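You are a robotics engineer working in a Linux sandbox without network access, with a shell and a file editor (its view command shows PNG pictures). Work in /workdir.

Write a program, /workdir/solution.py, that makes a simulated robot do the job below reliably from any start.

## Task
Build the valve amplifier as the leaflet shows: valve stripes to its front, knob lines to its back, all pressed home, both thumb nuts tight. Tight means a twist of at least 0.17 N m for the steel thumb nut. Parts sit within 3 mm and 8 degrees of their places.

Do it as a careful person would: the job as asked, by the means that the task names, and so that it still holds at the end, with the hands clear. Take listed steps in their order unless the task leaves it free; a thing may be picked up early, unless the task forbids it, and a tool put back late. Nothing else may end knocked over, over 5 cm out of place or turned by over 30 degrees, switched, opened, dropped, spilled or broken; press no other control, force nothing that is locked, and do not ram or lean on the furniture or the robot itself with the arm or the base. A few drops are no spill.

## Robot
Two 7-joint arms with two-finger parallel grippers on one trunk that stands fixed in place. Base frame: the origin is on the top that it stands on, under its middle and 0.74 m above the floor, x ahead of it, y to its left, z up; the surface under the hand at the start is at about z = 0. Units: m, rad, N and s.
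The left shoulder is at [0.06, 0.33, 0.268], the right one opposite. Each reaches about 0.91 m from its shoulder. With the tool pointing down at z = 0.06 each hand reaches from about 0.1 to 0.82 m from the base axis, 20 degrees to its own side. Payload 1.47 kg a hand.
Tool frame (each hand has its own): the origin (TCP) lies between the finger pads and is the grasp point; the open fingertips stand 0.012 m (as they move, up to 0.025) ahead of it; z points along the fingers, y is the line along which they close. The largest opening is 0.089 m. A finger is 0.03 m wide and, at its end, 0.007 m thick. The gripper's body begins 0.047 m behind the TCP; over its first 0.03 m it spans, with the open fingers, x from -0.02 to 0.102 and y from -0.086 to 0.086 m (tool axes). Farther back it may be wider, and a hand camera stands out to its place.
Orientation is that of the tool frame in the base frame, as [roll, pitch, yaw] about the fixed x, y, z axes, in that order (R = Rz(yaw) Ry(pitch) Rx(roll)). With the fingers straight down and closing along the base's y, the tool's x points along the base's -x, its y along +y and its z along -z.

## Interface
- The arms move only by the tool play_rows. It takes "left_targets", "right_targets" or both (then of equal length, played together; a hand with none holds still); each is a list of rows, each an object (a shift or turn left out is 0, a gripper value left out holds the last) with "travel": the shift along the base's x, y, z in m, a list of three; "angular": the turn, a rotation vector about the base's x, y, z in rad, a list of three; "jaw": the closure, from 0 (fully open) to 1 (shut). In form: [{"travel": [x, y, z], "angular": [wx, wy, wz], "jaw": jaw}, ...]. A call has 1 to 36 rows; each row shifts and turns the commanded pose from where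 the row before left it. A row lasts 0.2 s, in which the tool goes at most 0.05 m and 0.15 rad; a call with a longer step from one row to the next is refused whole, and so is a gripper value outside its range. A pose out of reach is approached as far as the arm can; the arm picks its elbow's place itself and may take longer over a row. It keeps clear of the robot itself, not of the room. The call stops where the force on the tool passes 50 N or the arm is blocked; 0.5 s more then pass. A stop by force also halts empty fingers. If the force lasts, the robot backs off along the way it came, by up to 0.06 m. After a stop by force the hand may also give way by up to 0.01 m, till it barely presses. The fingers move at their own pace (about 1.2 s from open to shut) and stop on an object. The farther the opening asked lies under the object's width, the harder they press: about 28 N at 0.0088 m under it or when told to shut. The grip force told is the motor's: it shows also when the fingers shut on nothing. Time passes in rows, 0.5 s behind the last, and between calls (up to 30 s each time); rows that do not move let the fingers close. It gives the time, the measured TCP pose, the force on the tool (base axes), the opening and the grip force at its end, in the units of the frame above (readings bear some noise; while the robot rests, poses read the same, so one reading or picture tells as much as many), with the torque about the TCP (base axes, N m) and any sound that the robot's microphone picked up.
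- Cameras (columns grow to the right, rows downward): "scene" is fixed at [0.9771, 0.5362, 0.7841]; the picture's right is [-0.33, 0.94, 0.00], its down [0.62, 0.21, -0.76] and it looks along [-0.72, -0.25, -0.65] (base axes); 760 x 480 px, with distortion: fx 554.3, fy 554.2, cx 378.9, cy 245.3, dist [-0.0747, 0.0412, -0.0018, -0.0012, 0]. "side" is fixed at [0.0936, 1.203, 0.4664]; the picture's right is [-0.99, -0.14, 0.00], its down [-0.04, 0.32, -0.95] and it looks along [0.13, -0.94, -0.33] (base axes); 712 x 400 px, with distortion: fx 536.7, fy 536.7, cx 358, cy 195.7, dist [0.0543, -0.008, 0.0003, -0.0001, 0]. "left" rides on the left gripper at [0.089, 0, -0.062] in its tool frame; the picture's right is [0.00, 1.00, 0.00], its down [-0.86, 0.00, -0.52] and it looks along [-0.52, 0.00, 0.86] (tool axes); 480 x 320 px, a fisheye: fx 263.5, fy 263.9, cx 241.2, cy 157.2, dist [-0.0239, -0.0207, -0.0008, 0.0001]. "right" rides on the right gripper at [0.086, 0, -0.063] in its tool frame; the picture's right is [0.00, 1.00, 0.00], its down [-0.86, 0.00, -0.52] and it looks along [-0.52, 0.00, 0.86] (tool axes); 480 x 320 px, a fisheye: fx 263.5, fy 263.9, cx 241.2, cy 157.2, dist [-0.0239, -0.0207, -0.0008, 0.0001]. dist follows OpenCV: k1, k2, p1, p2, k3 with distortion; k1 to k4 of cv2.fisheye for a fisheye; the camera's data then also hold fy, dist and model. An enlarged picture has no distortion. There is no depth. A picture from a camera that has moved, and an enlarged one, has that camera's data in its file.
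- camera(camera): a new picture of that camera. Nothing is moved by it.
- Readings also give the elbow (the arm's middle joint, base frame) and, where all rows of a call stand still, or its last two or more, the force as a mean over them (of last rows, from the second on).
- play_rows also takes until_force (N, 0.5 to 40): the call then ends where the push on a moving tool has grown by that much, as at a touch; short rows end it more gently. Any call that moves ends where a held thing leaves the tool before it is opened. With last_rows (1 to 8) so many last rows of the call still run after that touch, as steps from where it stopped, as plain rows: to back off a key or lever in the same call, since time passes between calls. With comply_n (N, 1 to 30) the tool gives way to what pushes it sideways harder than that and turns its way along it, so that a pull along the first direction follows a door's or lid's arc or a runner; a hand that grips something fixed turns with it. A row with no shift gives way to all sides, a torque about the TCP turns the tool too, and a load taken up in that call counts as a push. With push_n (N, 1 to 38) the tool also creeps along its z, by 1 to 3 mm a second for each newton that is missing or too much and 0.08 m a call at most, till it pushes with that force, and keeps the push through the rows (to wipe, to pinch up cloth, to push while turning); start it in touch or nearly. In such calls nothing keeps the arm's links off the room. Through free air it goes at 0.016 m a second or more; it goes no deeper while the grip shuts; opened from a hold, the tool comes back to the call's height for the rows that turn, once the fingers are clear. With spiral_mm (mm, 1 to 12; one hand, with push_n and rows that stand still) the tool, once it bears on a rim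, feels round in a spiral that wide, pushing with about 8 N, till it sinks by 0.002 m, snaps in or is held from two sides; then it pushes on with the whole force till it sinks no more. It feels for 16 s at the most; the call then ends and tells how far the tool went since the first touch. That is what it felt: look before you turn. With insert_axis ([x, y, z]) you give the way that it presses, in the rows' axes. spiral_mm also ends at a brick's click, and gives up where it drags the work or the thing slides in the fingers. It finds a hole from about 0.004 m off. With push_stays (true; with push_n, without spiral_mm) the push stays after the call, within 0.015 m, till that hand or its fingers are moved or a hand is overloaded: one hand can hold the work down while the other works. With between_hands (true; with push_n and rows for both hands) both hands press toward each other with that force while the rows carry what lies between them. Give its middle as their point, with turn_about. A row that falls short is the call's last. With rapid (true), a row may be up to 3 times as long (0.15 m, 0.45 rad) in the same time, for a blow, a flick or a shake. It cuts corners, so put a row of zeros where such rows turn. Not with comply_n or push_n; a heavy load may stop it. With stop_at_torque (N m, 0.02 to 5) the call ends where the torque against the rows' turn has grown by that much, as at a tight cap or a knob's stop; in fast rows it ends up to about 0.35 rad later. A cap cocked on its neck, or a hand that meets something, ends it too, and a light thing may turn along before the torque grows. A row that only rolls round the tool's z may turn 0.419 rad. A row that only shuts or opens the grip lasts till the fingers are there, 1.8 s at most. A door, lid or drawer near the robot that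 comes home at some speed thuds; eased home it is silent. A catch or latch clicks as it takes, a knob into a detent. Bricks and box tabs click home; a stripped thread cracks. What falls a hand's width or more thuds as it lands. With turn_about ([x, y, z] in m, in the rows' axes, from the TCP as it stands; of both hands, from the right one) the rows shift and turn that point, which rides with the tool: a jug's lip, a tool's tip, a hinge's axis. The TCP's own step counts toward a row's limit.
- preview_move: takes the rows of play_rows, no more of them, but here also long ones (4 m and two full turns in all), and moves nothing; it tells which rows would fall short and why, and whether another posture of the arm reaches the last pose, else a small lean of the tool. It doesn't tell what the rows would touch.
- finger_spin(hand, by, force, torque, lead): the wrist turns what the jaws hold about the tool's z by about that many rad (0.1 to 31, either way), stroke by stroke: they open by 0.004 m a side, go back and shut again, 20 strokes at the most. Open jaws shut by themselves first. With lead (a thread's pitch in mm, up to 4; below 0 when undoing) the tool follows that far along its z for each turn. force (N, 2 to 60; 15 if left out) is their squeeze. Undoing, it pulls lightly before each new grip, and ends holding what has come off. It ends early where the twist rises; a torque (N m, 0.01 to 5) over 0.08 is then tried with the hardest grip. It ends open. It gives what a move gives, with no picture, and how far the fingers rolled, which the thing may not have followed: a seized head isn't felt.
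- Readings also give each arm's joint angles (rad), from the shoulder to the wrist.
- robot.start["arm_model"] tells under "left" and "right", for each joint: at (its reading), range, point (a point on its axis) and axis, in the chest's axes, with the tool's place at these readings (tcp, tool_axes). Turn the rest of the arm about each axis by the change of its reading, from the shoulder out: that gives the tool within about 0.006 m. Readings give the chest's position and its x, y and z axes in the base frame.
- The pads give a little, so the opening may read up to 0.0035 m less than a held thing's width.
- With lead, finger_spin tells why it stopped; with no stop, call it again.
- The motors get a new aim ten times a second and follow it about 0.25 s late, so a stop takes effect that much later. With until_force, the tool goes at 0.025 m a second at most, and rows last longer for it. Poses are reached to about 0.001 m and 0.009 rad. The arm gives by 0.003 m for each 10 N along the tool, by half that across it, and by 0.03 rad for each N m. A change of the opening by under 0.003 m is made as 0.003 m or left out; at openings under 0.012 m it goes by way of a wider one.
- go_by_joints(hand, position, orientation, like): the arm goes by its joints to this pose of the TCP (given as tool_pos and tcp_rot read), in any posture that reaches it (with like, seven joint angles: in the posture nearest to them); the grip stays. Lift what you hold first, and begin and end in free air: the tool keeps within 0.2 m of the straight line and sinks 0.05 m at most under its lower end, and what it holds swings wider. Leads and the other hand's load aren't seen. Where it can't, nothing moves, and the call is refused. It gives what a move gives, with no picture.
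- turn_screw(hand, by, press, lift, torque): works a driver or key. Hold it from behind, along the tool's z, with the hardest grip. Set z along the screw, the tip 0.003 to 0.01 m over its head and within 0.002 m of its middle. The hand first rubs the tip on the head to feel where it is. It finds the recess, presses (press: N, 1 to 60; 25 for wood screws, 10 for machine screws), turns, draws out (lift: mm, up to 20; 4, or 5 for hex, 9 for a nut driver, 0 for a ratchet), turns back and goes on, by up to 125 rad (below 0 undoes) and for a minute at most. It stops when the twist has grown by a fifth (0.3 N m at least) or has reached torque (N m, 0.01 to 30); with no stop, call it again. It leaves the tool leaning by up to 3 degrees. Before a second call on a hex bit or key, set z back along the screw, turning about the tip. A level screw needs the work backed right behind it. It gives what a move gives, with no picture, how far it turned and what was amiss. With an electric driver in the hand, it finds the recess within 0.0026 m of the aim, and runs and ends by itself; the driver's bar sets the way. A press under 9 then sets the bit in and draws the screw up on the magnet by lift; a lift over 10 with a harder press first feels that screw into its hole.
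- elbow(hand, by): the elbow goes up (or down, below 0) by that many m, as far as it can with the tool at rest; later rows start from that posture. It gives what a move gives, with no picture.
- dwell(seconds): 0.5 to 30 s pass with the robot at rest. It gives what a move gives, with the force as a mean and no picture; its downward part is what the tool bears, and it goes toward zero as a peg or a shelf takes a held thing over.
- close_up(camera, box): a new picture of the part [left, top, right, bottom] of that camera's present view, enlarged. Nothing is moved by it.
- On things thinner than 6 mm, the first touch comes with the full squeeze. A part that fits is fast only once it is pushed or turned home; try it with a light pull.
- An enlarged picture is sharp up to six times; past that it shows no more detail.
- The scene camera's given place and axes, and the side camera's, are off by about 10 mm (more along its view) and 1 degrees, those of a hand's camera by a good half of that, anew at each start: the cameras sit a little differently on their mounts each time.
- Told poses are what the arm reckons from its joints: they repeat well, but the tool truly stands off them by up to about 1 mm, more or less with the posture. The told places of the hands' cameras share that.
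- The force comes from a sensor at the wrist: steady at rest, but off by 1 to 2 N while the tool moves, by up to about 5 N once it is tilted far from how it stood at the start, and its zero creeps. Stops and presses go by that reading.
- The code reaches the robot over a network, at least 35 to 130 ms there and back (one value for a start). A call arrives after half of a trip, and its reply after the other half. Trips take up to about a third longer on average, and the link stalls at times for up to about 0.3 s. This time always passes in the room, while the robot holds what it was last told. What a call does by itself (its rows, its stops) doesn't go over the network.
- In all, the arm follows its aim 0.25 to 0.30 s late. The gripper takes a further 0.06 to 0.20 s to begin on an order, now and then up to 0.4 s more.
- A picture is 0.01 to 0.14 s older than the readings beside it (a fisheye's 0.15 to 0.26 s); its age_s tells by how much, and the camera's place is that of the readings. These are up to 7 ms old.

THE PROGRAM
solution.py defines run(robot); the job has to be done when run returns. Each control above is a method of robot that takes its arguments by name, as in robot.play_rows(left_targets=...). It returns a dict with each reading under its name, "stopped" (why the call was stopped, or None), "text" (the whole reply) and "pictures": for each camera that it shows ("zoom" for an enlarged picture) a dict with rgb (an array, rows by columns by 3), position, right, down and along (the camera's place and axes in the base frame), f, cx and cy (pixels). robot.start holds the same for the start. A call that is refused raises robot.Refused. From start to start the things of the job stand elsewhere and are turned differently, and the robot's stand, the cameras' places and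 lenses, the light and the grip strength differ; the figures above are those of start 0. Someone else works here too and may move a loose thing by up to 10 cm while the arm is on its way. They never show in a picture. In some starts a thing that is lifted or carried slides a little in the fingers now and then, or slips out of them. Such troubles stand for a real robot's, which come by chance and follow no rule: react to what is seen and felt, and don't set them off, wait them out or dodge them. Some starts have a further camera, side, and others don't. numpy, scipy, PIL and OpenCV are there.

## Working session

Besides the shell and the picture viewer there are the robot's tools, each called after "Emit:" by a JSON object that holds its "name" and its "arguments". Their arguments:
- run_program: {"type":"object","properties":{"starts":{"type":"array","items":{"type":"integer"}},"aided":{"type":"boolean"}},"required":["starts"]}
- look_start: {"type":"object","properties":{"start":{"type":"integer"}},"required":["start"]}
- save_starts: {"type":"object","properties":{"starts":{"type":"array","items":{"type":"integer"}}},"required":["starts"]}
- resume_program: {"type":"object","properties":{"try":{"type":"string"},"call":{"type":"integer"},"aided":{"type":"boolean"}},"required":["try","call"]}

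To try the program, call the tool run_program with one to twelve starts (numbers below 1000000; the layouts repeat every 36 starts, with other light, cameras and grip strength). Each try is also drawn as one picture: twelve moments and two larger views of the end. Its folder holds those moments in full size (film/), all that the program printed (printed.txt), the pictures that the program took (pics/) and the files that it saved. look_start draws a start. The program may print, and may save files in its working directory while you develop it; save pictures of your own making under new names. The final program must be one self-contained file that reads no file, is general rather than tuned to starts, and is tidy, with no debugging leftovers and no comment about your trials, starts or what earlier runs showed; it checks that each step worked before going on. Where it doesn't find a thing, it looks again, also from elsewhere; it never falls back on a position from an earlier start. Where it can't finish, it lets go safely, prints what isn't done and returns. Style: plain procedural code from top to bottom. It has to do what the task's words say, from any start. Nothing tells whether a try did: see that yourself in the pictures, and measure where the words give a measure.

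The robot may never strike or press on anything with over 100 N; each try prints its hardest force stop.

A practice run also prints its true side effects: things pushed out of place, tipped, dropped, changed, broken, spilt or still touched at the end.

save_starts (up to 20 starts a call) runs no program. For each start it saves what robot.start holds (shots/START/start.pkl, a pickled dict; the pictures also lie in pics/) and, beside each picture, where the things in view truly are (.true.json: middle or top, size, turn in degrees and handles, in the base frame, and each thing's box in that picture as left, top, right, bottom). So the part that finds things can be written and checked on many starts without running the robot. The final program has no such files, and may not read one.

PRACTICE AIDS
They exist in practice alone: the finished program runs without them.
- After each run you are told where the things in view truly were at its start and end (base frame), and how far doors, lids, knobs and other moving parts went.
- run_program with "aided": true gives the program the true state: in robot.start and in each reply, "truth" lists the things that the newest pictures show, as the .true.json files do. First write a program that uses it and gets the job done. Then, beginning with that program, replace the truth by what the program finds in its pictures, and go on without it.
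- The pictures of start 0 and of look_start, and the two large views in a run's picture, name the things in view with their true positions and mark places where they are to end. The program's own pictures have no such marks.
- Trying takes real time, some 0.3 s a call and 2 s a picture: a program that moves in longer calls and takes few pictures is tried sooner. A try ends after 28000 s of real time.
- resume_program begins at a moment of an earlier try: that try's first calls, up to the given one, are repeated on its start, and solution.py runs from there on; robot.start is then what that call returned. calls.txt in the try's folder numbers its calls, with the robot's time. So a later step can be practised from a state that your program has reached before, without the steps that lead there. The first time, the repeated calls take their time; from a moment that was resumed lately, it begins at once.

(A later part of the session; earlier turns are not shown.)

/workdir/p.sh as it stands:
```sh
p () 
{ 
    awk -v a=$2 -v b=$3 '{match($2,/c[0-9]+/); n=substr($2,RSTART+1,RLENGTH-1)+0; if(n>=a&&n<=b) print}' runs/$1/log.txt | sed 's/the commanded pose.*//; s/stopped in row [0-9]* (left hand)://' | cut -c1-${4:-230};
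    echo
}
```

```bash
cd /workdir && cat src/d_find.py
```

```text
# ---------------------------------------------------------------- finding things

# How far the axis of a part that has toppled leans when it has come to rest, in degrees.
TOPPLED = {"knob": (100, 180), "cap": (90, 125), "nut": (52, 90, 180), "shield": (90,), "guard": (),
           "short": (92,), "tall": (92,), "fat": (85,)}
RIVALS = (VALVES + ("shield",), ("knob", "cap", "nut"), ("guard",))
CONVINCING = 0.32
# A band of the surface (from, to, outside a radius), and its least and most red : green, blue : green and brightness.
COLOURS = {
    "knob": ((0.0, 0.018, 0.003), (0.95, 0.6, 0.7), (1.33, 0.92, 9.0)),
    "cap": ((0.01, 0.0165, 0.0), (2.0, 0.0, 0.0), (99.0, 9.0, 9.0)),
    "nut": ((0.004, 0.017, 0.005), (0.88, 0.65, 0.45), (1.35, 1.15, 9.0)),
    "shield": ((0.0, 0.066, 0.019), (0.88, 0.55, 0.45), (1.45, 1.15, 9.0)),
    **{kind: ((PARTS[kind]["height"] - 0.009, 0.1, 0.0), (0.88, 0.58, 0.2), (1.38, 1.15, 0.95)) for kind in VALVES},
}
STATIONS = {"left": (0.7, 0.5, 0.3, 0.1, -0.1), "right": (-0.3, -0.5)}


def rested(kind, R, level):
    """A part turned like this that rests at this level, its middle over the origin."""
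    part = thing(kind, [0, 0, 0], R)
    return dict(part, p=level * UP - middle(part) * [1, 1, 0] - UP * (HULLS[kind] @ R[2]).min())


def resting_poses(kind, toppled, level):
    if not toppled:
        return [rested(kind, S.chassis["R"], level)]
    step = 10 if PARTS[kind]["height"] > 0.03 else 30
    return [rested(kind, turn(UP * yaw) @ turn([0, np.radians(tilt), 0]), level) for tilt in TOPPLED[kind]
            for yaw in np.radians(np.arange(0, 1 if tilt == 180 else 180 if kind == "shield" else 360, step))]


def rivals(kind):
    return next(group for group in RIVALS if kind in group)


def open_places(view, level, step, band=1.0):
    """The places over the table at this level that the view shows, in square patches."""
    places = grid(0.42, step) + np.r_[view["at"][:2], level]
    places = places[(places[:, 0] > 0.04) & (abs(places[:, 1] - view["at"][1]) < band)]
    if level >= DECK:
        places = places[(abs(local(S.chassis, places))[:, :2] < [0.16, 0.095]).all(1)]
    places = places[in_frame(view, places + 0.01 * UP, 12)]
    places = places[~hidden(view, places + 0.01 * UP)] * [1, 1, 0]
    patch = places[:, :2] // 0.13 @ [1, 100]
    return [places[patch == k] for k in np.unique(patch)]


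def promise(view, part, shifts):
    """How much the view looks like the part after each of the shifts."""
    score = likeness(view, part, thinned(view, part, 3.0)[:60], shifts, likeness_maps(view, 3))
    hull = HULLS[part["kind"]]
    core = strokes(hull[np.linspace(0, len(hull) - 1, 30).astype(int)] * [0.6, 0.6, 1], UP)
    if part["kind"] == "chassis":
        light, dark = (strokes(np.array([[x + dx, y, SOCKET_TOP] for x in SOCKETS for dx, y in spots]), UP)
                       for spots in (((-0.005, 0), (0, 0.005), (0.005, 0)), ((0.026, 0), (-0.026, 0), (0, -0.03))))
        for points, sign in ((light, 0.3), (dark, -0.3)):
            score = score + sign * likeness(view, part, points, shifts, lightness_maps(view))
    elif "earlier" in view and part["kind"] in TURNED:
        score = score + 0.6 * likeness(view, part, core, shifts, novelty_maps(view))
    elif part["kind"] == "shield" and not is_upright(part):
        angles = heading(local(part, view["at"])) + np.linspace(-0.9, 0.9, 9)
        streaks = strokes(polar(angles[:, None], 0.0193, np.linspace(0.005, 0.061, 6)).reshape(-1, 3), UP)
        score = score + 0.6 * likeness(view, part, streaks, shifts, sheen_maps(view))
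    elif part["kind"] in TURNED and not is_upright(part):
        score = score + 0.3 * likeness(view, part, core, shifts, standout_maps(view))
    return score


def best_places(view, shapes, patches, count, gap):
    """The poses of the shapes, anywhere in the patches, that the view bears out best."""
    scores, which = [], []
    for places in patches:
        centre = places.mean(0)
        table = np.array([promise(view, shifted(shape, centre), places - centre) for shape in shapes])
        scores.append(table.max(0))
        which.append(table.argmax(0))
    if not patches:
        return []
    scores, which, places = np.concatenate(scores), np.concatenate(which), np.vstack(patches)
    return [dict(shifted(shapes[which[k]], places[k]), score=scores[k]) for k in peaks(scores, places, count, gap)]


def find_large(views, kind, level=0.0):
    """Sightings of the chassis, the leaflet or the guard in wide pictures, the likeliest first."""
    slope = turn([LEAFLET_SLOPE * (kind == "leaflet"), 0, 0])
    shapes = [thing(kind, level * UP, turn(UP * yaw) @ slope)
              for yaw in np.radians(np.arange(0, 180 if kind == "guard" else 360, 5))]
    found = []
    for view in (screened(view) for view in views if view["dist"] is not None):
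        found += [(guess, view) for guess in best_places(view, shapes, open_places(view, level, 0.008, 0.13), 4, 0.03)]
    found.sort(key=lambda pair: -pair[0]["score"])
    fits = []
    for guess, view in found[:8]:
        guesses = [shifted(guess, 0, UP * yaw) for yaw in (-0.04, 0, 0.04) + (np.pi,) * (kind == "chassis")]
        fits.append(locate(view, guesses, 0.016, [0.004, 0.004, 0.004, 0.01, 0.01, 0.03], 2))
    return sorted(fits, key=lambda t: -t["score"])


def looks_right(view, part):
    """Whether the colours are those of the part's kind."""
    if part["kind"] == "chassis":
        sockets = np.array([[x, 0, SOCKET_TOP] for x in SOCKETS])
        shown = in_frame(view, place_of(part, sockets), 20) & ~hidden(view, place_of(part, sockets))
        keyway, rear, deck = (colours_at(view, part, sockets + [0, y, 0]).mean(1) + 1 for y in (-0.0135, 0.0135, 0.025))
        return shown.sum() > 1 and np.median((rear / deck)[shown]) > 1.3 and np.median((keyway / rear)[shown]) < 0.85
    band, least, most = COLOURS[part["kind"]]
    red, green, blue = tint(view, part, *band)
    colour = np.array([red / green, blue / green, green / max(np.median(view["rgb"][::8, ::8]), 65)])
    return bool(((colour > least) & (colour < most)).all())


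def candidates(views, kinds, toppled, level):
    """Where the enlarged pictures seem to show parts of these kinds."""
    found = []
    for view in (screened(view) for view in views if view["dist"] is None):
        patches = open_places(view, level, 0.004 if toppled else 0.003)
        for kind in kinds:
            for guess in best_places(view, resting_poses(kind, toppled, level), patches, 12, 0.012):
                whole = in_frame(view, place_of(guess, HULLS[kind]), 0).mean() > 0.8
                if whole and guess["score"] > 0.1 and looks_right(view, guess) and not is_ruled_out(guess):
                    part = fit(view, guess, [0.003, 0.003, 0.003] + [0.15 * toppled] * 3, 0.002)
                    found.append(dict(part, score=part["score"] + part["proof"] + guess["score"], level=level))
        view["cache"].clear()
    return found


def is_taken(part):
    """Whether a known part, or the mains switch, is in that place already."""
    def spine(t):
        return place_of(t, np.linspace(0.2, 0.8, 10)[:, None] * UP * PARTS[t["kind"]]["height"])

    if apart(middle(part), place_of(S.chassis, [MAINS, FRONT_ROW, 0])) < 0.018 and middle(part)[2] < 0.1:
        return True
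    return any(cdist(spine(t), spine(part)).min() < 0.7 * (PARTS[t["kind"]]["radius"] + PARTS[part["kind"]]["radius"])
               for t in known_things() if t["kind"] in COLOURS)


def is_ruled_out(part):
    """Whether it is known that no such part is there."""
    cups = [cup["p"] for cup in S.cups if part["kind"] not in VALVES]
    barren = [middle(t) for t in S.barren if t["kind"] in rivals(part["kind"])]
    return is_taken(part) or any(apart(p, middle(part)) < 0.014 for p in cups + barren)


def aliases(part):
    """The poses that look alike from afar, since the sockets and the guard's holes repeat."""
    return [shifted(part, x * part["R"][:, 0], UP * yaw) for x in SOCKETS
            for yaw in ((0, np.pi) if part["kind"] == "chassis" else (0,))]


def best_of(fits):
    return max(fits, key=lambda t: t["score"], default=dict(score=0.0))


def overview(hand, y):
    """A wide picture and two enlarged halves of it, from high over a strip of the table."""
    take_turn(hand)
    psi, lean = side(hand) * np.sign(side(hand) * y - 0.2) * np.pi / 2, 0.32
    p = np.array([0.38, y, 0.45]) - orient(psi, lean) @ S.mount[hand][0]
    here = S.aim[hand][0]
    if hand in S.parked or here[2] < 0.33 or apart(here, p) > 0.3 or abs(wrap(attitude(hand)[0] - psi)) > 1:
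        swing(hand, p, psi, lean)
    move(hand, [(p, psi, lean)], width=0.0)
    if S.held[hand] is None and opening(hand) > 0.005:
        set_fingers(hand, 0.0)
    views = [snapshot(hand, box) for box in (None, (55, 0, 255, 200), (225, 0, 425, 200))]
    first = S.first_views.setdefault((hand, y), views)
    return views if first is views else [dict(view, earlier=earlier) for view, earlier in zip(views, first)]


def is_in_sight(hand, p, R, target):
    """Whether a hand at this pose has the target well in view, and near enough."""
    view = dict(camera_at(hand, p, R), screens=[(t, BOXES[t["kind"]]) for t in known_things()])
    u, v = project(view, target) - [view["cx"], view["cy"]]
    distance = np.linalg.norm(target - view["at"])
    return (abs(u) < 130 and -115 < v < 15 and 0.25 < distance < 0.48 and apart(target, view["at"]) > 0.25 * distance
            and not hidden(view, target[None] + 0.003 * UP)[0])


def look_at(points, margin, anew=False):
    """An enlarged picture of some points, from where a hand is or, if need be or anew, from elsewhere."""
    target = np.atleast_2d(points).mean(0)
    hands = S.calibrated or HANDS
    for hand in hands:
        if hand not in S.parked and not anew and is_in_sight(hand, *tool(hand), target):
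            return zoom(hand, points, margin)
    cloud, options = obstacles(), []
    for hand, psi, lean in product(hands, np.radians(np.arange(0, 360, 30)), (0.0, 0.22, 0.45)):
        p = viewpoint(hand, target, psi, lean, 0.28 if anew else 0.38)
        detour = 0.3 * abs(abs(wrap(psi - attitude(hand)[0])) - 1.5 * anew) + (hand in S.parked)
        blind = not is_in_sight(hand, p, orient(psi, lean), target)
        options.append((awkwardness(hand, cloud, p, psi, lean, 0.0) + detour + 5 * blind, hand, psi, lean, p))
    for cost, hand, psi, lean, p in sorted(options, key=lambda option: option[0])[:3]:
        if cost < 20 and succeeds(travel, hand, p, psi, lean, 0.0):
            return zoom(hand, points, margin)
    raise Setback("no hand gets a view of that place")


def succeeds(action, *arguments):
    try:
        action(*arguments)
    except Setback as setback:
        print("Setback:", setback)
        return False
    return True


def at_depths(view, part):
    """The part nearer and farther along the line of sight, as a camera that is not calibrated may see it."""
    ray = unit(part["p"] + SOCKET_TOP * UP - view["at"])
    return [shifted(part, depth * ray) for depth in np.linspace(-0.036, 0.036, 7)]


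def confirmed(guess, anew=False):
    """The chassis or the guard as a closer look shows it, if it does."""
    kind = guess["kind"]
    height = SOCKET_TOP if kind == "chassis" else 0.0
    try:
        view = look_at(place_of(guess, [[-0.145, 0, height], [0.145, 0, height]]), 0.04, anew)
    except Setback:
        return None
    view = screened(view) if kind == "guard" else view
    fits = [locate(view, at_depths(view, alias), 0.026, [0.004, 0.004, 0.005, 0.01, 0.01, 0.03], 2)
            for alias in aliases(guess)]
    best = best_of(t for t in fits if kind == "guard" or looks_right(view, t))
    return best if best["score"] > (0.42 if kind == "guard" else 0.52) else None


def find_chassis(views):
    """Finds the chassis, and calibrates on it the cameras of the hands that reach it."""
    for anew, guess in product((False, True), find_large(views, "chassis")[:5]):
        seen = confirmed(guess, anew)
        if seen:
            S.chassis = thing("chassis", seen["p"] * [1, 1, 0], turn(UP * heading(seen["R"][:, 0])))
            for hand in HANDS[::-1]:
                if apart(S.chassis["p"], S.shoulder[hand]) < 0.66:
                    calibrate(hand)
            if S.calibrated:
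                return
            S.chassis = None
    raise Setback("the chassis does not show clearly")


def calibrate(hand):
    """Looks at the sockets from several sides to learn how the camera sits and just where the chassis is."""
    centre = min(SOCKETS[1:4], key=lambda x: abs(x) + strain(hand, place_of(S.chassis, [x, 0, 0.14]),
                                                              bearing(hand, S.chassis["p"]) + 2.1, 0.0))
    spot = place_of(S.chassis, [centre, 0, 0])
    sockets = place_of(S.chassis, [[centre + x, 0, SOCKET_TOP] for x in SOCKETS[1:4]])
    spread, sightings = [0.003, 0.003, 0.004, 0.01, 0.01, 0.02], []
    for twist, height, back in ((-2.1, 0.25, 0.04), (-2.1, 0.14, 0.0), (0.0, 0.14, 0.0), (2.1, 0.14, 0.0)):
        psi = bearing(hand, spot) + twist
        if succeeds(travel, hand, spot + height * UP - back * compass(psi), psi, 0.0, OPEN):
            view = zoom(hand, sockets, 0.03)
            seen = fit(view, locate(view, at_depths(view, S.chassis), 0.022, spread), spread, 0.0003)
            if seen["score"] > 0.55:
                sightings.append((view, seen))
            elif not sightings:
                return
    if len(sightings) >= 3:
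        S.trim[hand], S.chassis = solve_trim(sightings, centre)
        S.calibrated.append(hand)


def shortfall(kind):
    """How many more parts of a kind the leaflet asks for than are known."""
    known = [t["kind"] for t in S.loose + list(S.held.values()) if t] + [step[1] for step in S.fitted]
    return [step[1] for step in STEPS].count(kind) - known.count(kind)


def missing(kind):
    return shortfall(kind) > 0


def recognise(view, guess):
    """The part that an enlarged picture shows near the guess, among those that look alike from afar."""
    level, ray = guess["level"], middle(guess) - view["at"]

    def in_line(shape, point):
        return shifted(shape, (view["at"] + ray * (point - view["at"])[2] / ray[2]) * [1, 1, 0])

    cup = in_line(thing("cup", UP * BOARD, np.eye(3)), UP * 0.02)
    fits = [dict(locate(view, [cup], 0.018, [0.003, 0.003, 0.0015, 0, 0, 0]), proof=0.0)]
    for kind, toppled in product(rivals(guess["kind"]), (False, True)):
        guesses = [in_line(shape, middle(shape)) for shape in resting_poses(kind, toppled, level)]
        seen = locate(view, guesses, 0.018, [0.003, 0.003, 0.0015] + [0.15 * toppled] * 3)
        if abs(lowest(seen) - level) < 0.01 and looks_right(view, seen):
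            expected = kind == guess["kind"] or missing(kind)
            fits.append(dict(seen, level=level, evidence=seen["evidence"] * (1.0 if expected else 0.65)))
    return max(fits, key=lambda t: t["evidence"] * (1.5 if abs(t["R"][2, 2]) > 0.97 else 1.0))


def is_proven(part):
    """A nut's knurled rim shows less clearly than the other outlines."""
    return part["proof"] > CONVINCING * (0.75 if part["kind"] == "nut" else 1.0)


def take_stock(guesses, tries):
    """Has a closer look at the likeliest guesses, and lists the parts that it bears out."""
    for guess in sorted(guesses, key=lambda t: -t["score"]):
        if tries == 0 or not any(missing(t["kind"]) for t in guesses):
            return
        if is_ruled_out(guess) or not any(missing(kind) for kind in rivals(guess["kind"])):
            continue
        try:
            part = recognise(screened(look_at(middle(guess), 0.06)), guess)
            if 0.55 * CONVINCING < part["proof"] < CONVINCING:
                part = recognise(screened(look_at(middle(part), 0.05, True)), part)
        except Setback:
            part = dict(guess, **UNSEEN)
        if is_proven(part) and not is_taken(part):
            S.loose.append(part)
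        else:
            S.barren.append(guess)
            tries -= 1


def find_guard(views, level):
    for guess in find_large(views, "guard", level)[:2]:
        seen = confirmed(guess) if missing("guard") and guess["score"] > CONVINCING else None
        if seen:
            S.loose.append(seen)


def survey():
    """Finds the chassis, the leaflet and the parts."""
    views = [view for hand in HANDS for y in STATIONS[hand] for view in overview(hand, y)]
    find_chassis(views)
    views = [retrimmed(view, S.trim[view["hand"]]) for view in views]
    leaflet = best_of(find_large(views, "leaflet"))
    S.leaflet = leaflet if leaflet["score"] > 0.55 else None
    find_guard(views, 0.02)
    for kinds in RIVALS[:2]:
        take_stock(candidates(views, kinds, False, 0.007), 3)
    for kind in filter(missing, RIVALS[0] + RIVALS[1]):
        take_stock(candidates(views, [kind], True, 0.004), 6)
    S.barren = []


def search_for(kind):
    """Looks for a part that is not where it was: first near there, then everywhere."""
    S.loose = [t for t in S.loose if shortfall(t["kind"]) >= 0]
    last, lacking = S.last_seen.get(kind, S.chassis["p"]), shortfall(kind)
    levels = (0.005, DECK) + (GUARD_TOP,) * any(step[1] == "guard" for step in S.fitted)
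    stations = [(hand, y) for hand in HANDS for y in STATIONS[hand]]
    seen = []
    for hand, y in sorted(stations, key=lambda s: abs(s[1] - last[1]) + (s[0] not in S.calibrated)):
        views = overview(hand, y)
        if kind == "guard":
            for level in (0.02, 0.003):
                find_guard(views, level)
        else:
            take_stock([guess for toppled in (False, True) for level in levels
                        for guess in candidates(views, [kind], toppled, level)], 4)
        if shortfall(kind) < lacking:
            return
        seen += [{key: value for key, value in view.items() if key != "earlier"} for view in views]
    for toppled in (False, True) * (kind != "guard"):
        take_stock(candidates(seen, [kind], toppled, 0.005), 10)
    if shortfall(kind) == lacking:
        S.barren = []
```

```bash
cd /workdir && grep -v '^\[[0-9]*s c[0-9]*\]  \.' runs/025_start235/log.txt | cut -c1-200 | sed -n '18,31p'; . ./p.sh; p 025_start235 206 216 260
```

```text
[162s c88] RECOGNISE cap  1.06 [0.302, -0.088, 0.016] -> cap sc 0.51/0.49 at [0.2994, -0.0884, 0.0144] yaw -92 tilt 0 ERR [-0.6, 1.6, -3.6] yaw -2.4 truetilt 0
[162s c88] STOCK ['cap', 'fat', 'guard', 'knob', 'knob', 'knob', 'nut', 'nut', 'shield', 'shield', 'short', 'short', 'tall', 'tall'] leaflet [0.5177, 0.1779, 0.0084] cpu 50.8866
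[162s c88]   grasp 2.9342 left [8.0, 8.0] -0.12
[168s c90] RECOGNISE knob  0.69 [0.3, -0.03, 0.017] -> knob sc 0.65/0.59 at [0.3004, -0.0299, 0.0178] yaw -92 tilt 0 ERR [0.4, 0.1, -0.2] yaw 37.6 truetilt 0
[168s c90] EXAMINE knob sc 0.64/0.57 at [0.3007, -0.0298, 0.018] yaw -92 tilt 0 ERR [0.7, 0.2, -0.0] yaw 37.6 truetilt 0
[168s c90]   mark 1.36 yaw -130.3
[168s c90]   grasp 3.033 left [-30.0, 8.0] -0.12
[185s c99] PRINT GAIN knob: DROPPED
[199s c110] RECOGNISE knob T 1.76 [0.284, 0.007, 0.014] -> knob sc 0.45/0.23 at [0.2802, 0.0029, 0.0152] yaw 180 tilt 168 ERR [1.2, -2.1, 1.2] yaw -36.0 truetilt 27
[204s c112] RECOGNISE knob T 0.45 [0.28, 0.003, 0.015] -> knob sc 0.50/0.26 at [0.2831, 0.0056, 0.0158] yaw 179 tilt 165 ERR [4.1, 0.6, 1.8] yaw -36.7 truetilt 27
[208s c114] RECOGNISE knob T 1.28 [0.277, 0.223, 0.062] -> knob sc 0.41/0.34 at [0.2762, 0.2186, 0.0617] yaw 179 tilt 167 ERR [-2.8, 213.6, 47.7] yaw -36.9 truetilt 27
[208s c114]   grasp 2.9593 left [8.0, 8.0] -0.12
[214s c116] RECOGNISE knob  0.68 [0.221, -0.029, 0.019] -> knob sc 0.65/0.58 at [0.2206, -0.0296, 0.0182] yaw -92 tilt 0 ERR [0.6, 0.4, 0.2] yaw -32.4 truetilt 0
[214s c116] EXAMINE knob sc 0.66/0.60 at [0.2204, -0.0296, 0.018] yaw -92 tilt 0 ERR [0.4, 0.4, -0.0] yaw -32.4 truetilt 0
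[368s c206]   HOLD right [0.2646, 0.215, 0.0772] psi 393 lean 0.80 w 0.021 mid [-0.008, -0.0, 0.018] stand 7.8
[375s c207]  . swing/rise l [0.33, 0.2256, 0.2991] F [0.1, -1.2, 0.3] w 0.0 q3,7 0.023 -0.799 
[378s c208]  . park/swing l [0.1077, 0.727, 0.328] F [0.5, 0.0, 0.0] w 0.0 q3,7 -0.045 0.009 
[379s c211]  . swing/rise r [0.1085, -0.7264, 0.34] F [0.2, 0.1, 0.0] w 0.0889 q3,7 -0.068 0.017 
[379s c212] PRINT TONE knob: the right arm finds no way there
[379s c212]   HOLD right [0.2646, 0.215, 0.0772] psi 393 lean 0.80 w 0.021 mid [-0.008, -0.0, 0.018] stand 7.8
[379s c215] PRINT TONE knob: the right arm finds no way there
[379s c215]   HOLD right [0.2646, 0.215, 0.0772] psi 393 lean 0.80 w 0.021 mid [-0.008, -0.0, 0.018] stand 7.8
```

```bash
cd /workdir && cat src/a_core.py
```

```text
"""Builds the valve amplifier in the leaflet's order, guided by the hand cameras and by touch."""
from itertools import product
from types import SimpleNamespace

import cv2
import numpy as np
from scipy.optimize import least_squares
from scipy.spatial.distance import cdist
from scipy.spatial.transform import Rotation

HANDS = ("left", "right")
UP = np.array([0.0, 0.0, 1.0])
OPEN = 0.0889
HIGH = 0.32  # a hand at this height is over everything
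WRIST = 0.247  # from the TCP back to the wrist
PAD = 0.018  # from the TCP on to where the pads bear on a part

# The chassis frame lies on the table under the middle socket, x along the sockets, y to the back.
# A part's frame lies in the middle of its foot, z along its axis, and ends parallel to the chassis.
DECK = 0.052
SOCKET_TOP = 0.065
SOCKETS = (-0.104, -0.052, 0.0, 0.052, 0.104)
FRONT_ROW = -0.062
DIALS = (-0.105, -0.052, 0.001)
PILOT = 0.078
MAINS = 0.13
POSTS = (-0.145, 0.145)
GUARD_TOP = 0.1575
POST_TOP = 0.169
TRANSFORMERS = (((-0.107, 0.046, DECK), (-0.033, 0.095, 0.105)), ((0.024, 0.046, DECK), (0.112, 0.095, 0.105)))
BOARD = 0.009
LEAFLET_SLOPE = 1.1

# height, radius: outer size; width: between the fingers; grip: the TCP's height over the foot;
# entry: how far over its seat the part first meets the chassis.
PARTS = {
    "knob": dict(height=0.018, radius=0.0135, width=0.0215, grip=0.029, entry=0.012),
    "cap": dict(height=0.018, radius=0.0105, width=0.0207, grip=0.0275, entry=0.010),
    "short": dict(height=0.074, radius=0.016, width=0.0281, grip=0.068, entry=0.013),
    "tall": dict(height=0.090, radius=0.016, width=0.0293, grip=0.078, entry=0.013),
    "fat": dict(height=0.096, radius=0.019, width=0.037, grip=0.078, entry=0.013),
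    "shield": dict(height=0.066, radius=0.0195, width=0.0384, grip=0.054, entry=0.076),
    "guard": dict(height=0.012, radius=0.022, width=0.0441, grip=0.019, entry=0.015),
    "nut": dict(height=0.017, radius=0.0125, width=0.0246, grip=0.029, entry=0.006),
}
VALVES = ("short", "tall", "fat")
MARKED = VALVES + ("knob",)
SNAPPING = MARKED + ("cap",)
ON_LEVEL_GROUND = ("knob", "cap", "shield")

STEPS = (
    ("GAIN knob", "knob", (DIALS[0], FRONT_ROW, 0.055)),
    ("TONE knob", "knob", (DIALS[1], FRONT_ROW, 0.055)),
    ("VOLUME knob", "knob", (DIALS[2], FRONT_ROW, 0.055)),
    ("lamp cap", "cap", (PILOT, FRONT_ROW, 0.055)),
    ("first short valve", "short", (SOCKETS[0], 0.0, 0.053)),
    ("second short valve", "short", (SOCKETS[1], 0.0, 0.053)),
    ("first shield", "shield", (SOCKETS[0], 0.0, DECK)),
    ("second shield", "shield", (SOCKETS[1], 0.0, DECK)),
    ("first tall valve", "tall", (SOCKETS[2], 0.0, 0.053)),
    ("second tall valve", "tall", (SOCKETS[3], 0.0, 0.053)),
    ("fat valve", "fat", (SOCKETS[4], 0.0, 0.053)),
    ("valve guard", "guard", (0.0, 0.0, 0.155)),
    ("left thumb nut", "nut", (POSTS[0], 0.0, 0.164)),
    ("right thumb nut", "nut", (POSTS[1], 0.0, 0.164)),
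)

S = SimpleNamespace()


class Setback(Exception):
    """A step did not go as planned and has to be begun again."""


# ---------------------------------------------------------------- geometry

def wrap(angle):
    return (angle + np.pi) % (2 * np.pi) - np.pi


def turn(vector):
    return Rotation.from_rotvec(vector).as_matrix()


def unit(v):
    return v / (np.linalg.norm(v, axis=-1, keepdims=True) + 1e-12)


def heading(v):
    return np.arctan2(v[1], v[0])


def compass(angle):
    return np.array([np.cos(angle), np.sin(angle), 0.0])


def orient(psi, lean=0.0):
    """Tool axes with the fingers down and the camera toward psi; a lean above 0 lifts the camera."""
    return turn(UP * psi) @ np.diag([1.0, -1.0, -1.0]) @ turn([0.0, lean, 0.0])


def thing(kind, p, R, **more):
    return dict(kind=kind, p=np.array(p, float), R=np.array(R, float), **more)


def place_of(frame, local):
    return frame["p"] + np.asarray(local) @ frame["R"].T


def local(frame, points):
    return (points - frame["p"]) @ frame["R"]


def middle(part):
    return place_of(part, UP * PARTS[part["kind"]]["height"] / 2) if part["kind"] in PARTS else part["p"]


def is_upright(part):
    return (abs(part["R"][2, 2]) if part["kind"] == "shield" else part["R"][2, 2]) > 0.97


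def apart(a, b):
    return np.linalg.norm((a - b)[..., :2], axis=-1)


# ---------------------------------------------------------------- the arms

def begin(robot):
    S.robot, S.now = robot, robot.start
    S.arms = robot.start["arm_model"]
    S.chest = np.array(robot.start["chest position"])
    S.shoulder = {h: S.chest + S.arms[h]["point"][0] for h in HANDS}
    S.aim = {h: tool(h) for h in HANDS}
    S.lens, S.mount, S.trim = {}, {}, {}
    for hand in HANDS:
        picture = robot.start["pictures"][hand]
        p, R = tool(hand)
        S.lens[hand] = picture
        S.mount[hand] = ((picture["position"] - p) @ R, R.T @ axes_of(picture))
        S.trim[hand] = np.zeros(6)
    S.calibrated, S.parked = [], set()
    S.chassis = S.leaflet = None
    S.loose, S.fitted, S.vacated, S.cups, S.barren, S.faults = [], [], [], [], [], []
    S.held = {h: None for h in HANDS}
    S.first_views, S.last_seen = {}, {}
    S.snapped = False


def act(control, **arguments):
    try:
        reply = getattr(S.robot, control)(**arguments)
    except S.robot.Refused as refusal:
        raise Setback(f"{control} was refused: {refusal}")
    if "left_tool_pos" in reply:
        S.now = reply
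    S.snapped |= any(line.startswith("heard") and "snap" in line for line in reply["text"].split("\n"))
    return reply


def tool(hand):
    return (np.array(S.now[hand + "_tool_pos"]),
            Rotation.from_euler("xyz", S.now[hand + "_tcp_rot"]).as_matrix())


def opening(hand):
    return S.now[hand + "_gripper_width"]


def upward_force(hand):
    return S.now[hand + "_wrist_force"][2]


def carried(hand):
    """The hand's load, in the base frame."""
    p, R = tool(hand)
    load = S.held[hand]
    return thing(load["kind"], p + R @ load["p"], R @ load["R"])


def side(hand):
    return 1.0 if hand == "left" else -1.0


def other(hand):
    return HANDS[1 - HANDS.index(hand)]


def bearing(hand, p):
    return heading(p - S.shoulder[hand])


def wrist_turn(hand, p, psi):
    return wrap(psi - bearing(hand, p))


def attitude(hand):
    """The present heading, counted on as the wrist is wound, and the present lean."""
    p, R = S.aim[hand]
    psi = heading(R[:, 1]) + np.pi / 2
    lean = np.arctan2(R[:, 2] @ compass(psi), -R[2, 2])
    wound = bearing(hand, p) + side(hand) * S.now[hand + "_joint angles"][6] * (not is_tilted(lean))
    return wound + wrap(psi - wound), lean


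def is_tilted(lean):
    return not -0.3 < lean < 0.5


def forward(hand, q):
    """The TCP, the tool's axes, the Jacobian and the joints' places at these joint angles."""
    arm = S.arms[hand]
    R, shift, axes, points = np.eye(3), S.chest, [], []
    for axis, point, change in zip(np.array(arm["axis"]), np.array(arm["point"]), q - arm["at"]):
        axes.append(R @ axis)
        points.append(R @ point + shift)
        joint = turn(axis * change)
        shift, R = shift + R @ (point - joint @ point), R @ joint
    p = R @ arm["tcp"] + shift
    jacobian = np.vstack([np.cross(axes, p - points).T, np.transpose(axes)])
    return p, R @ np.array(arm["tool_axes"]).T, jacobian, np.array(points)


def posture(hand, p, psi, lean):
    """Joint angles for a pose with the elbow up, and whether they reach it."""
    q = np.array([-side(hand) * bearing(hand, p), 0, 0, 1.5, 0, 1.5, side(hand) * wrist_turn(hand, p, psi)])
    low, high = np.array(S.arms[hand]["range"]).T
    goal = orient(psi, lean)
    for _ in range(40):
        at, R, jacobian, _ = forward(hand, q)
        miss = np.r_[p - at, Rotation.from_matrix(goal @ R.T).as_rotvec()]
        if np.linalg.norm(miss) < 1e-3:
            return q, True
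        jacobian[:, 2] *= 0.2
        step = jacobian.T @ np.linalg.solve(jacobian @ jacobian.T + 1e-4 * np.eye(6), miss) * [1, 1, 0.2, 1, 1, 1, 1]
        q = np.clip(q + step * min(1.0, 0.4 / abs(step).max()), low + 0.05, high - 0.05)
    return q, False


def play(hand, rows, **options):
    """Plays rows and keeps track of the commanded pose."""
    p, R = S.aim[hand]
    for row in rows:
        p, R = p + row.get("travel", 0.0), turn(row.get("angular", np.zeros(3))) @ R
    reply = act("play_rows", **{hand + "_targets": rows}, **options)
    at, axes = tool(hand)
    astray = np.linalg.norm(at - p) > 0.0025 or Rotation.from_matrix(axes @ R.T).magnitude() > 0.02
    S.aim[hand] = (at, axes) if reply["stopped"] or astray or "push_n" in options else (p, R)
    return reply


def closure(width):
    return float(np.clip(1 - width / OPEN, 0, 1))


def set_fingers(hand, width):
    return play(hand, [{"jaw": closure(width)}])


def rest(hand, rows=2):
    return play(hand, [{}] * rows)


def poses_between(hand, start, goals, pace):
    """Poses, one a row, from start through the goals (p, psi, lean), easing in and out of each leg."""
    p0, psi0, lean0 = start
    poses = []
    for p, psi, lean in goals:
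        psi = bearing(hand, p) + wrist_turn(hand, p, psi)
        span = max(np.linalg.norm(p - p0) / pace, np.hypot(psi - psi0, lean - lean0) / 0.14)
        count = int(np.ceil(span + min(span, 1.0)))
        steps = np.minimum(np.minimum(np.arange(count) + 1, count - np.arange(count)), 2)
        for s in np.cumsum(steps) / max(steps.sum(), 1):
            poses.append((p0 + s * (p - p0), psi0 + s * (psi - psi0), lean0 + s * (lean - lean0)))
        p0, psi0, lean0 = p, psi, lean
    return poses


def rows_through(hand, poses):
    p0, R0 = S.aim[hand]
    rows = []
    for p, psi, lean in poses:
        R = orient(psi, lean)
        angular = Rotation.from_matrix(R @ R0.T).as_rotvec()
        parts = int(max(np.linalg.norm(p - p0) / 0.0499, np.linalg.norm(angular) / 0.1499)) + 1
        rows += [{"travel": ((p - p0) / parts).tolist(), "angular": (angular / parts).tolist()}] * parts
        p0, R0 = p, R
    return rows


def move(hand, goals, pace=0.045, width=None, settle=True):
    """Moves along straight legs and makes sure of the arrival."""
    S.parked.discard(hand)
    p, psi, lean = goals[-1]
    for _ in range(2):
        rows = rows_through(hand, poses_between(hand, (S.aim[hand][0], *attitude(hand)), goals, pace))
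        rows += [{}] * (2 if settle or not rows else 0)
        if width is not None:
            rows[0] = dict(rows[0], jaw=closure(width))
        for first in range(0, len(rows), 36):
            reply = play(hand, rows[first:first + 36])
            if reply["stopped"] or "out of reach" in reply["text"]:
                raise Setback(f"the {hand} hand could not go on: {reply['stopped'] or 'out of reach'}")
        at, R = tool(hand)
        if np.linalg.norm(at - p) < 0.003 and Rotation.from_matrix(R @ orient(psi, lean).T).magnitude() < 0.03:
            return
        goals = goals[-1:]
    raise Setback(f"the {hand} hand fell short")


def rise(hand, height, pace=0.045):
    gap = height - S.aim[hand][0][2]
    if gap > 0.001:
        count = min(int(gap / pace) + 1, 36)
        if play(hand, [{"travel": [0.0, 0.0, float(gap / count)]}] * count)["stopped"]:
            raise Setback(f"the {hand} hand could not rise: {S.now['stopped']}")


def feel_along(hand, shift, force=3.0, step=0.002):
    """Moves until it touches something; tells whether it did."""
    count = int(np.clip(np.ceil(np.linalg.norm(shift) / step), 1, 36))
    return bool(play(hand, [{"travel": (shift / count).tolist()}] * count, until_force=force)["stopped"])


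def swing(hand, p, psi, lean=0.0):
    """Goes high above the table by the joints, which also sets the elbow upright."""
    goal = dict(position=[float(v) for v in p], like=posture(hand, p, psi, lean)[0].tolist(),
                orientation=Rotation.from_matrix(orient(psi, lean)).as_euler("xyz").tolist())
    for height in (HIGH - 0.02, HIGH, HIGH + 0.02):
        rise(hand, height)
        try:
            act("go_by_joints", hand=hand, **goal)
        except Setback:
            continue
        S.aim[hand] = tool(hand)
        S.parked.discard(hand)
        return
    raise Setback(f"the {hand} arm finds no way there")


def park(hand):
    if hand not in S.parked:
        azimuth = side(hand) * 1.45
        swing(hand, S.shoulder[hand] + 0.4 * compass(azimuth) + 0.06 * UP, azimuth)
        S.parked.add(hand)


def take_turn(hand):
    """Only one arm is over the work at a time."""
    park(other(hand))


# ---------------------------------------------------------------- keeping clear

def hand_boxes(width):
    """The gripper as boxes (low and high corners) in the tool frame, for y above 0."""
    tip = fingertip(width)
    w = width / 2
    knuckle = np.interp(width, [0, 0.029, 0.049, OPEN], [0.050, 0.065, 0.073, 0.086])
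    return np.array([
        [[-0.016, w, tip - 0.040], [0.016, w + 0.007, tip]],
        [[-0.009, w, tip - 0.045], [0.009, w + 0.014, tip - 0.009]],
        [[-0.015, w, tip - 0.065], [0.015, w + 0.021, tip - 0.040]],
        [[-0.009, 0, tip - 0.090], [0.009, (w + 0.021 + knuckle) / 2, tip - 0.050]],
        [[-0.009, 0, tip - 0.110], [0.009, knuckle, tip - 0.058]],
        [[-0.026, 0, -0.100], [0.028, 0.052, -0.042]],
        [[-0.038, 0, -0.200], [0.038, 0.054, -0.090]],
        [[-0.055, 0, -0.300], [0.055, 0.060, -0.160]],
        [[-0.056, 0, -0.125], [0.000, 0.018, -0.075]],
        [[0.070, 0, -0.105], [0.110, 0.016, -0.060]],
        [[0.030, 0, -0.125], [0.090, 0.008, -0.085]]])


def finger_boxes(width):
    boxes = hand_boxes(width)[:4]
    return np.vstack([boxes, np.sort(boxes * [1, -1, 1], axis=1)])


def fingertip(width):
    return np.interp(width, [0, 0.03, 0.05, 0.07, OPEN], [0.025, 0.0245, 0.0225, 0.0185, 0.012])


def block(low, high, step=0.006):
    """Points on the top and sides of a box."""
    axes = [np.linspace(a, b, int((b - a) / step) + 2) for a, b in zip(low, high)]
    points = np.stack(np.meshgrid(*axes), -1).reshape(-1, 3)
    return points[(points == high).any(1) | (points[:, :2] == low[:2]).any(1)]


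def column(x, y, radius, low, high, step=0.006):
    """Points on an upright cylinder."""
    around = np.linspace(0, 2 * np.pi, max(8, int(7 * radius / step)), endpoint=False)
    rings = [(radius, z) for z in np.linspace(low, high, int((high - low) / step) + 2)]
    rings += [(r, z) for r in np.arange(0, radius, 1.5 * step) for z in (low, high)]
    return np.vstack([np.c_[x + r * np.cos(around), y + r * np.sin(around), around * 0 + z] for r, z in rings])


def build_hulls():
    hulls = {kind: column(0, 0, part["radius"], 0, part["height"]) for kind, part in PARTS.items()}
    hulls["guard"] = np.vstack([block([-0.16, -0.022, 0], [0.16, 0.022, 0.0025])]
                               + [block([-0.13, y, 0], [0.13, y + 0.002, 0.012]) for y in (-0.022, 0.02)])
    hulls["chassis"] = np.vstack(
        [block([-0.16, -0.095, 0], [0.16, 0.095, DECK], 0.008),
         column(MAINS, FRONT_ROW, 0.012, DECK, 0.078), column(PILOT, FRONT_ROW, 0.005, DECK, 0.065)]
        + [block(*box) for box in TRANSFORMERS]
        + [column(x, 0, 0.017, DECK, SOCKET_TOP) for x in SOCKETS]
        + [column(x, FRONT_ROW, 0.003, DECK, 0.066) for x in DIALS]
        + [column(x, 0, 0.006, DECK, 0.155, 0.004) for x in POSTS]
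        + [column(x, 0, 0.003, 0.155, POST_TOP, 0.004) for x in POSTS])
    hulls["cup"] = column(0, 0, 0.0145, 0, 0.012)
    slope = turn([LEAFLET_SLOPE, 0, 0])
    face = block([-0.21, 0, -0.001], [0.21, 0.297, 0], 0.01)
    border = face[(abs(face[:, 0]) == 0.21) | (face[:, 1] == 0.297)] @ slope.T
    hulls["leaflet"] = np.vstack([face] + [border * [1, 1, share] @ slope for share in np.arange(0, 1, 0.06)])
    hulls["shoulder"] = np.vstack([column(0, 0, 0.062, 0, 0.17, 0.01), column(0, 0, 0.07, 0.17, 0.34, 0.01)])
    return hulls


HULLS = build_hulls()
BOXES = {kind: np.array([[HULLS[kind].min(0), HULLS[kind].max(0)]]) * [0.9, 0.9, 1] for kind in PARTS}
BOXES["guard"] = np.array([[[-0.16, -0.022, 0], [0.16, 0.022, 0.002]]])
BOXES["leaflet"] = np.array([[[-0.21, 0, -0.17], [0.21, 0.297, -0.003]]])
BOXES["chassis"] = np.array([[[-0.159, -0.094, 0], [0.159, 0.094, 0.049]]] + [list(box) for box in TRANSFORMERS]
                            + [[[x - 0.006, -0.006, DECK], [x + 0.006, 0.006, 0.154]] for x in POSTS])


def known_things():
    return [t for t in (S.chassis, S.leaflet) if t] + S.loose + [seated(kind, seat) for _, kind, seat in S.fitted]


def obstacles(but=None):
    """Points on everything known to stand on the table."""
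    clouds = [place_of(t, HULLS[t["kind"]]) for t in known_things() if t is not but]
    clouds += [place_of(t, HULLS["cup"]) for t in S.cups]
    posts = [HULLS["shoulder"] + np.r_[p[:2], 0] for p in (*S.shoulder.values(), S.chest)]
    return np.vstack(clouds + posts).astype(np.float32)


def seated(kind, seat):
    return thing(kind, place_of(S.chassis, seat), S.chassis["R"])


def clearance(cloud, p, psi, lean, width, load=None):
    """The least gap between the cloud and the hand with its load; 0.03 m counts as plenty."""
    R = orient(psi, lean)
    local = (cloud[apart(cloud, p) < (0.2 if abs(lean) < 0.2 else 0.34)] - p) @ R
    local[:, 1] = abs(local[:, 1])
    boxes = hand_boxes(width)
    if load:
        hull = place_of(load, HULLS[load["kind"]])
        boxes = np.r_[boxes, [[hull.min(0), hull.max(0)]]]
    local = local[((local > boxes[:, 0].min(0) - 0.03) & (local < boxes[:, 1].max(0) + 0.03)).all(1)]
    boxes[:, 0, 1] = np.where(boxes[:, 0, 1] > 0, boxes[:, 0, 1], -1.0)
    beyond = np.maximum(boxes[:, None, 0] - local, local - boxes[:, None, 1])
    gaps = np.linalg.norm(np.maximum(beyond, 0), axis=2) + np.minimum(beyond.max(2), 0)
    return gaps.min(initial=0.03)


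def travel(hand, p, psi, lean=0.0, width=None):
    """Goes up, across and down to a pose, no higher than it takes to clear everything."""
    cloud, load = obstacles(), S.held[hand]
    if clearance(cloud, p, psi, lean, opening(hand) if width is None else width, load) < -0.002:
        raise Setback(f"there is no room for the {hand} hand")
    take_turn(hand)
    twist = Rotation.from_matrix(S.aim[hand][1] @ orient(psi, lean).T).magnitude()
    far = apart(S.aim[hand][0], p) > 0.045 or twist > 0.7
    slumped = load is None and abs(S.now[hand + "_joint angles"][2]) > 0.7
    if hand in S.parked or far and (slumped or is_tilted(lean) or is_tilted(attitude(hand)[1])):
        swing(hand, np.r_[p[:2], max(p[2], HIGH)], psi, lean)
    here, now = S.aim[hand][0], attitude(hand)
    span = max(opening(hand), width or 0)
    over_valves = (0.12 + (PARTS[load["kind"]]["grip"] if load else 0.025)) * (apart(here, p) > 0.045)
    for height in np.arange(min(max(here[2], p[2], over_valves), 0.36), 0.37, 0.015):
        start, end = np.r_[here[:2], max(height, here[2])], np.r_[p[:2], max(height, p[2])]
        if here[2] > p[2] + 0.03 and height < here[2] + 0.001:
            end[2] = max((here[2] + p[2]) / 2, over_valves)
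        poses = poses_between(hand, (start, *now), [(end, psi, lean)], 0.015)
        need = min(0.012, clearance(cloud, start, *now, span, load) - 0.001,
                   clearance(cloud, end, psi, lean, span, load) - 0.001)
        if all(clearance(cloud, *pose, span, load) >= max(need, 0.004) for pose in poses):
            break
    move(hand, [(start, *now), (end, psi, lean), (p, psi, lean)], width=width)


def strain(hand, p, psi, lean):
    """How awkward a nearly upright pose is for an arm: 0 is easy, 1 is at its limit."""
    shoulder = S.shoulder[hand]
    wrist = p - WRIST * orient(psi, lean)[:, 2]
    out = apart(wrist, shoulder)
    farthest = 0.076 + np.sqrt(max(0.652 ** 2 - (wrist[2] + 0.05 - shoulder[2]) ** 2, 0))
    widest_turn = np.interp(apart(p, shoulder), [0.135, 0.16, 0.185, 0.21], [0.55, 1.05, 2.2, 2.9])
    stretch = (out - farthest + 0.1) / 0.08
    return max(0.0, stretch + (stretch > 1), (0.22 - out) / 0.055,
               (abs(wrist_turn(hand, p, psi)) - widest_turn + 0.5) / 0.5,
               (0.33 - apart(p, S.shoulder[other(hand)])) / 0.08)


def awkwardness(hand, cloud, p, psi, lean, width):
    """A cost for a pose, from the arm's strain and from how near the hand comes to things."""
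    effort = strain(hand, p, psi, lean)
    if effort > 1.5:
        return 100.0 + effort
    gap = clearance(cloud, p, psi, lean, width)
    return 2 * effort ** 2 + 10 * (effort > 1) + 300 * max(0, 0.012 - gap) + 100 * (gap < 0.001)


def tilted_awkwardness(hand, cloud, p, psi, lean, width):
    """The same for a hand at any lean, whose wrist and forearm may come low."""
    gap = clearance(cloud, p, psi, lean, width)
    if gap < -0.001:
        return 100.0
    cost = 300 * max(0, 0.008 - gap) + 25 * (gap < 0.001)
    low, high = np.array(S.arms[hand]["range"]).T
    for height in (p[2], (p[2] + HIGH) / 2, HIGH):
        q, reached = posture(hand, np.r_[p[:2], height], psi, lean)
        if not reached:
            return 100.0
        joints = forward(hand, q)[3]
        links = np.vstack([np.linspace(joints[3], joints[4], 7)[2:], np.linspace(joints[5], joints[6], 3)])
        room = min(links[:, 2].min() - 0.03, cdist(links, cloud[::7]).min()) - 0.06
        slack = min((q - low).min(), (high - q).min(), abs(q[5]), q[3] - 0.5, apart(p, S.shoulder[other(hand)]))
        cost += 150 * max(0, 0.02 - room) + 8 * max(0, 0.35 - slack)
    return cost


def best_spread(cloud, p, psi, lean, width):
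    """The opening that keeps the fingers farthest from both a part this wide and its neighbours."""
    return max(width + np.array([0.02, 0.014, 0.008]), key=lambda spread: clearance(cloud, p, psi, lean, spread))


def fingertips(p, psi, lean, width):
    return p + np.array([[0, y * (width / 2 + 0.004), fingertip(width)] for y in (-1, 1)]) @ orient(psi, lean).T


def rebuff(part, *pose):
    """A cost for putting the fingertips near where they have met something beside this part."""
    bumps = np.reshape(part.get("bumps", []), (-1, 1, 3))
    return 300 * np.maximum(0, 0.02 - apart(fingertips(*pose), bumps)).sum()


def underside(lean, width):
    """How far the hand's lowest corner is over the TCP."""
    return (hand_boxes(width) * orient(0.0, lean)[2]).min(1).sum(1).min()


def lowest(part):
    return place_of(part, HULLS[part["kind"]])[:, 2].min()


# ---------------------------------------------------------------- the hand cameras

def axes_of(picture):
    return np.c_[picture["right"], picture["down"], picture["along"]]


def trimmed(p, R, trim):
    return p + R @ trim[:3], R @ turn(trim[3:])


def camera_at(hand, p, R):
    """The hand's camera, as a picture without pixels, with the tool at this pose."""
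    offset, axes = S.mount[hand]
    at, axes = trimmed(p + R @ offset, R @ axes, S.trim[hand])
    lens = S.lens[hand]
    return dict(at=at, axes=axes, f=lens["f"], fy=lens["fy"], cx=lens["cx"], cy=lens["cy"], dist=lens["dist"])


def project(view, points):
    d = (points - view["at"].astype(points.dtype)) @ view["axes"].astype(points.dtype)
    if view["dist"] is None:
        scale = 1 / np.maximum(d[..., 2], 1e-3)
    else:
        r = np.hypot(d[..., 0], d[..., 1]) + 1e-9
        t = np.arctan2(r, d[..., 2])
        k = [float(v) for v in view["dist"]]
        tt = np.minimum(t * t, 1.7)
        scale = t * (1 + tt * (k[0] + tt * (k[1] + tt * (k[2] + tt * k[3])))) / r
    return np.stack([view["f"] * scale * d[..., 0] + view["cx"], view["fy"] * scale * d[..., 1] + view["cy"]], -1)


def snapshot(hand, box=None):
    """A picture of the hand's camera, or of a part of its view."""
    if box is None:
        picture = act("camera", camera=hand)["pictures"][hand]
    else:
        picture = act("close_up", camera=hand, box=[int(v) for v in box])["pictures"]["zoom"]
    told = (np.array(picture["position"]), axes_of(picture))
    at, axes = trimmed(*told, S.trim[hand])
    R = told[1] @ S.mount[hand][1].T
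    frame = dict(p=told[0] - R @ S.mount[hand][0], R=R)
    return dict(at=at, axes=axes, told=told, hand=hand, rgb=picture["rgb"], cache={}, tool=frame,
                screens=[(frame, finger_boxes(opening(hand)))], f=float(picture["f"]),
                fy=float(picture.get("fy", picture["f"])), cx=float(picture["cx"]), cy=float(picture["cy"]),
                dist=picture["dist"] if box is None else None)


def zoom(hand, points, margin):
    """An enlarged picture that takes in the points and a margin round them."""
    view = camera_at(hand, *tool(hand))
    points = np.atleast_2d(points)
    uv = project(view, points)
    height, width = S.lens[hand]["rgb"].shape[:2]
    pad = view["f"] * margin / np.linalg.norm(points - view["at"], axis=1).min()
    half = np.clip(np.ptp(uv, axis=0).max() / 2 + pad, 36, height / 2 - 1)
    centre = np.clip((uv.min(0) + uv.max(0)) / 2, half, [width - half, height - half])
    return snapshot(hand, np.r_[centre - half, centre + half])


def viewpoint(hand, target, psi, lean, distance):
    """Where the TCP has to be for the camera to look at the target."""
    R = orient(psi, lean)
    offset, axes = S.mount[hand]
    return target - R @ (axes[:, 2] * distance + offset)
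```

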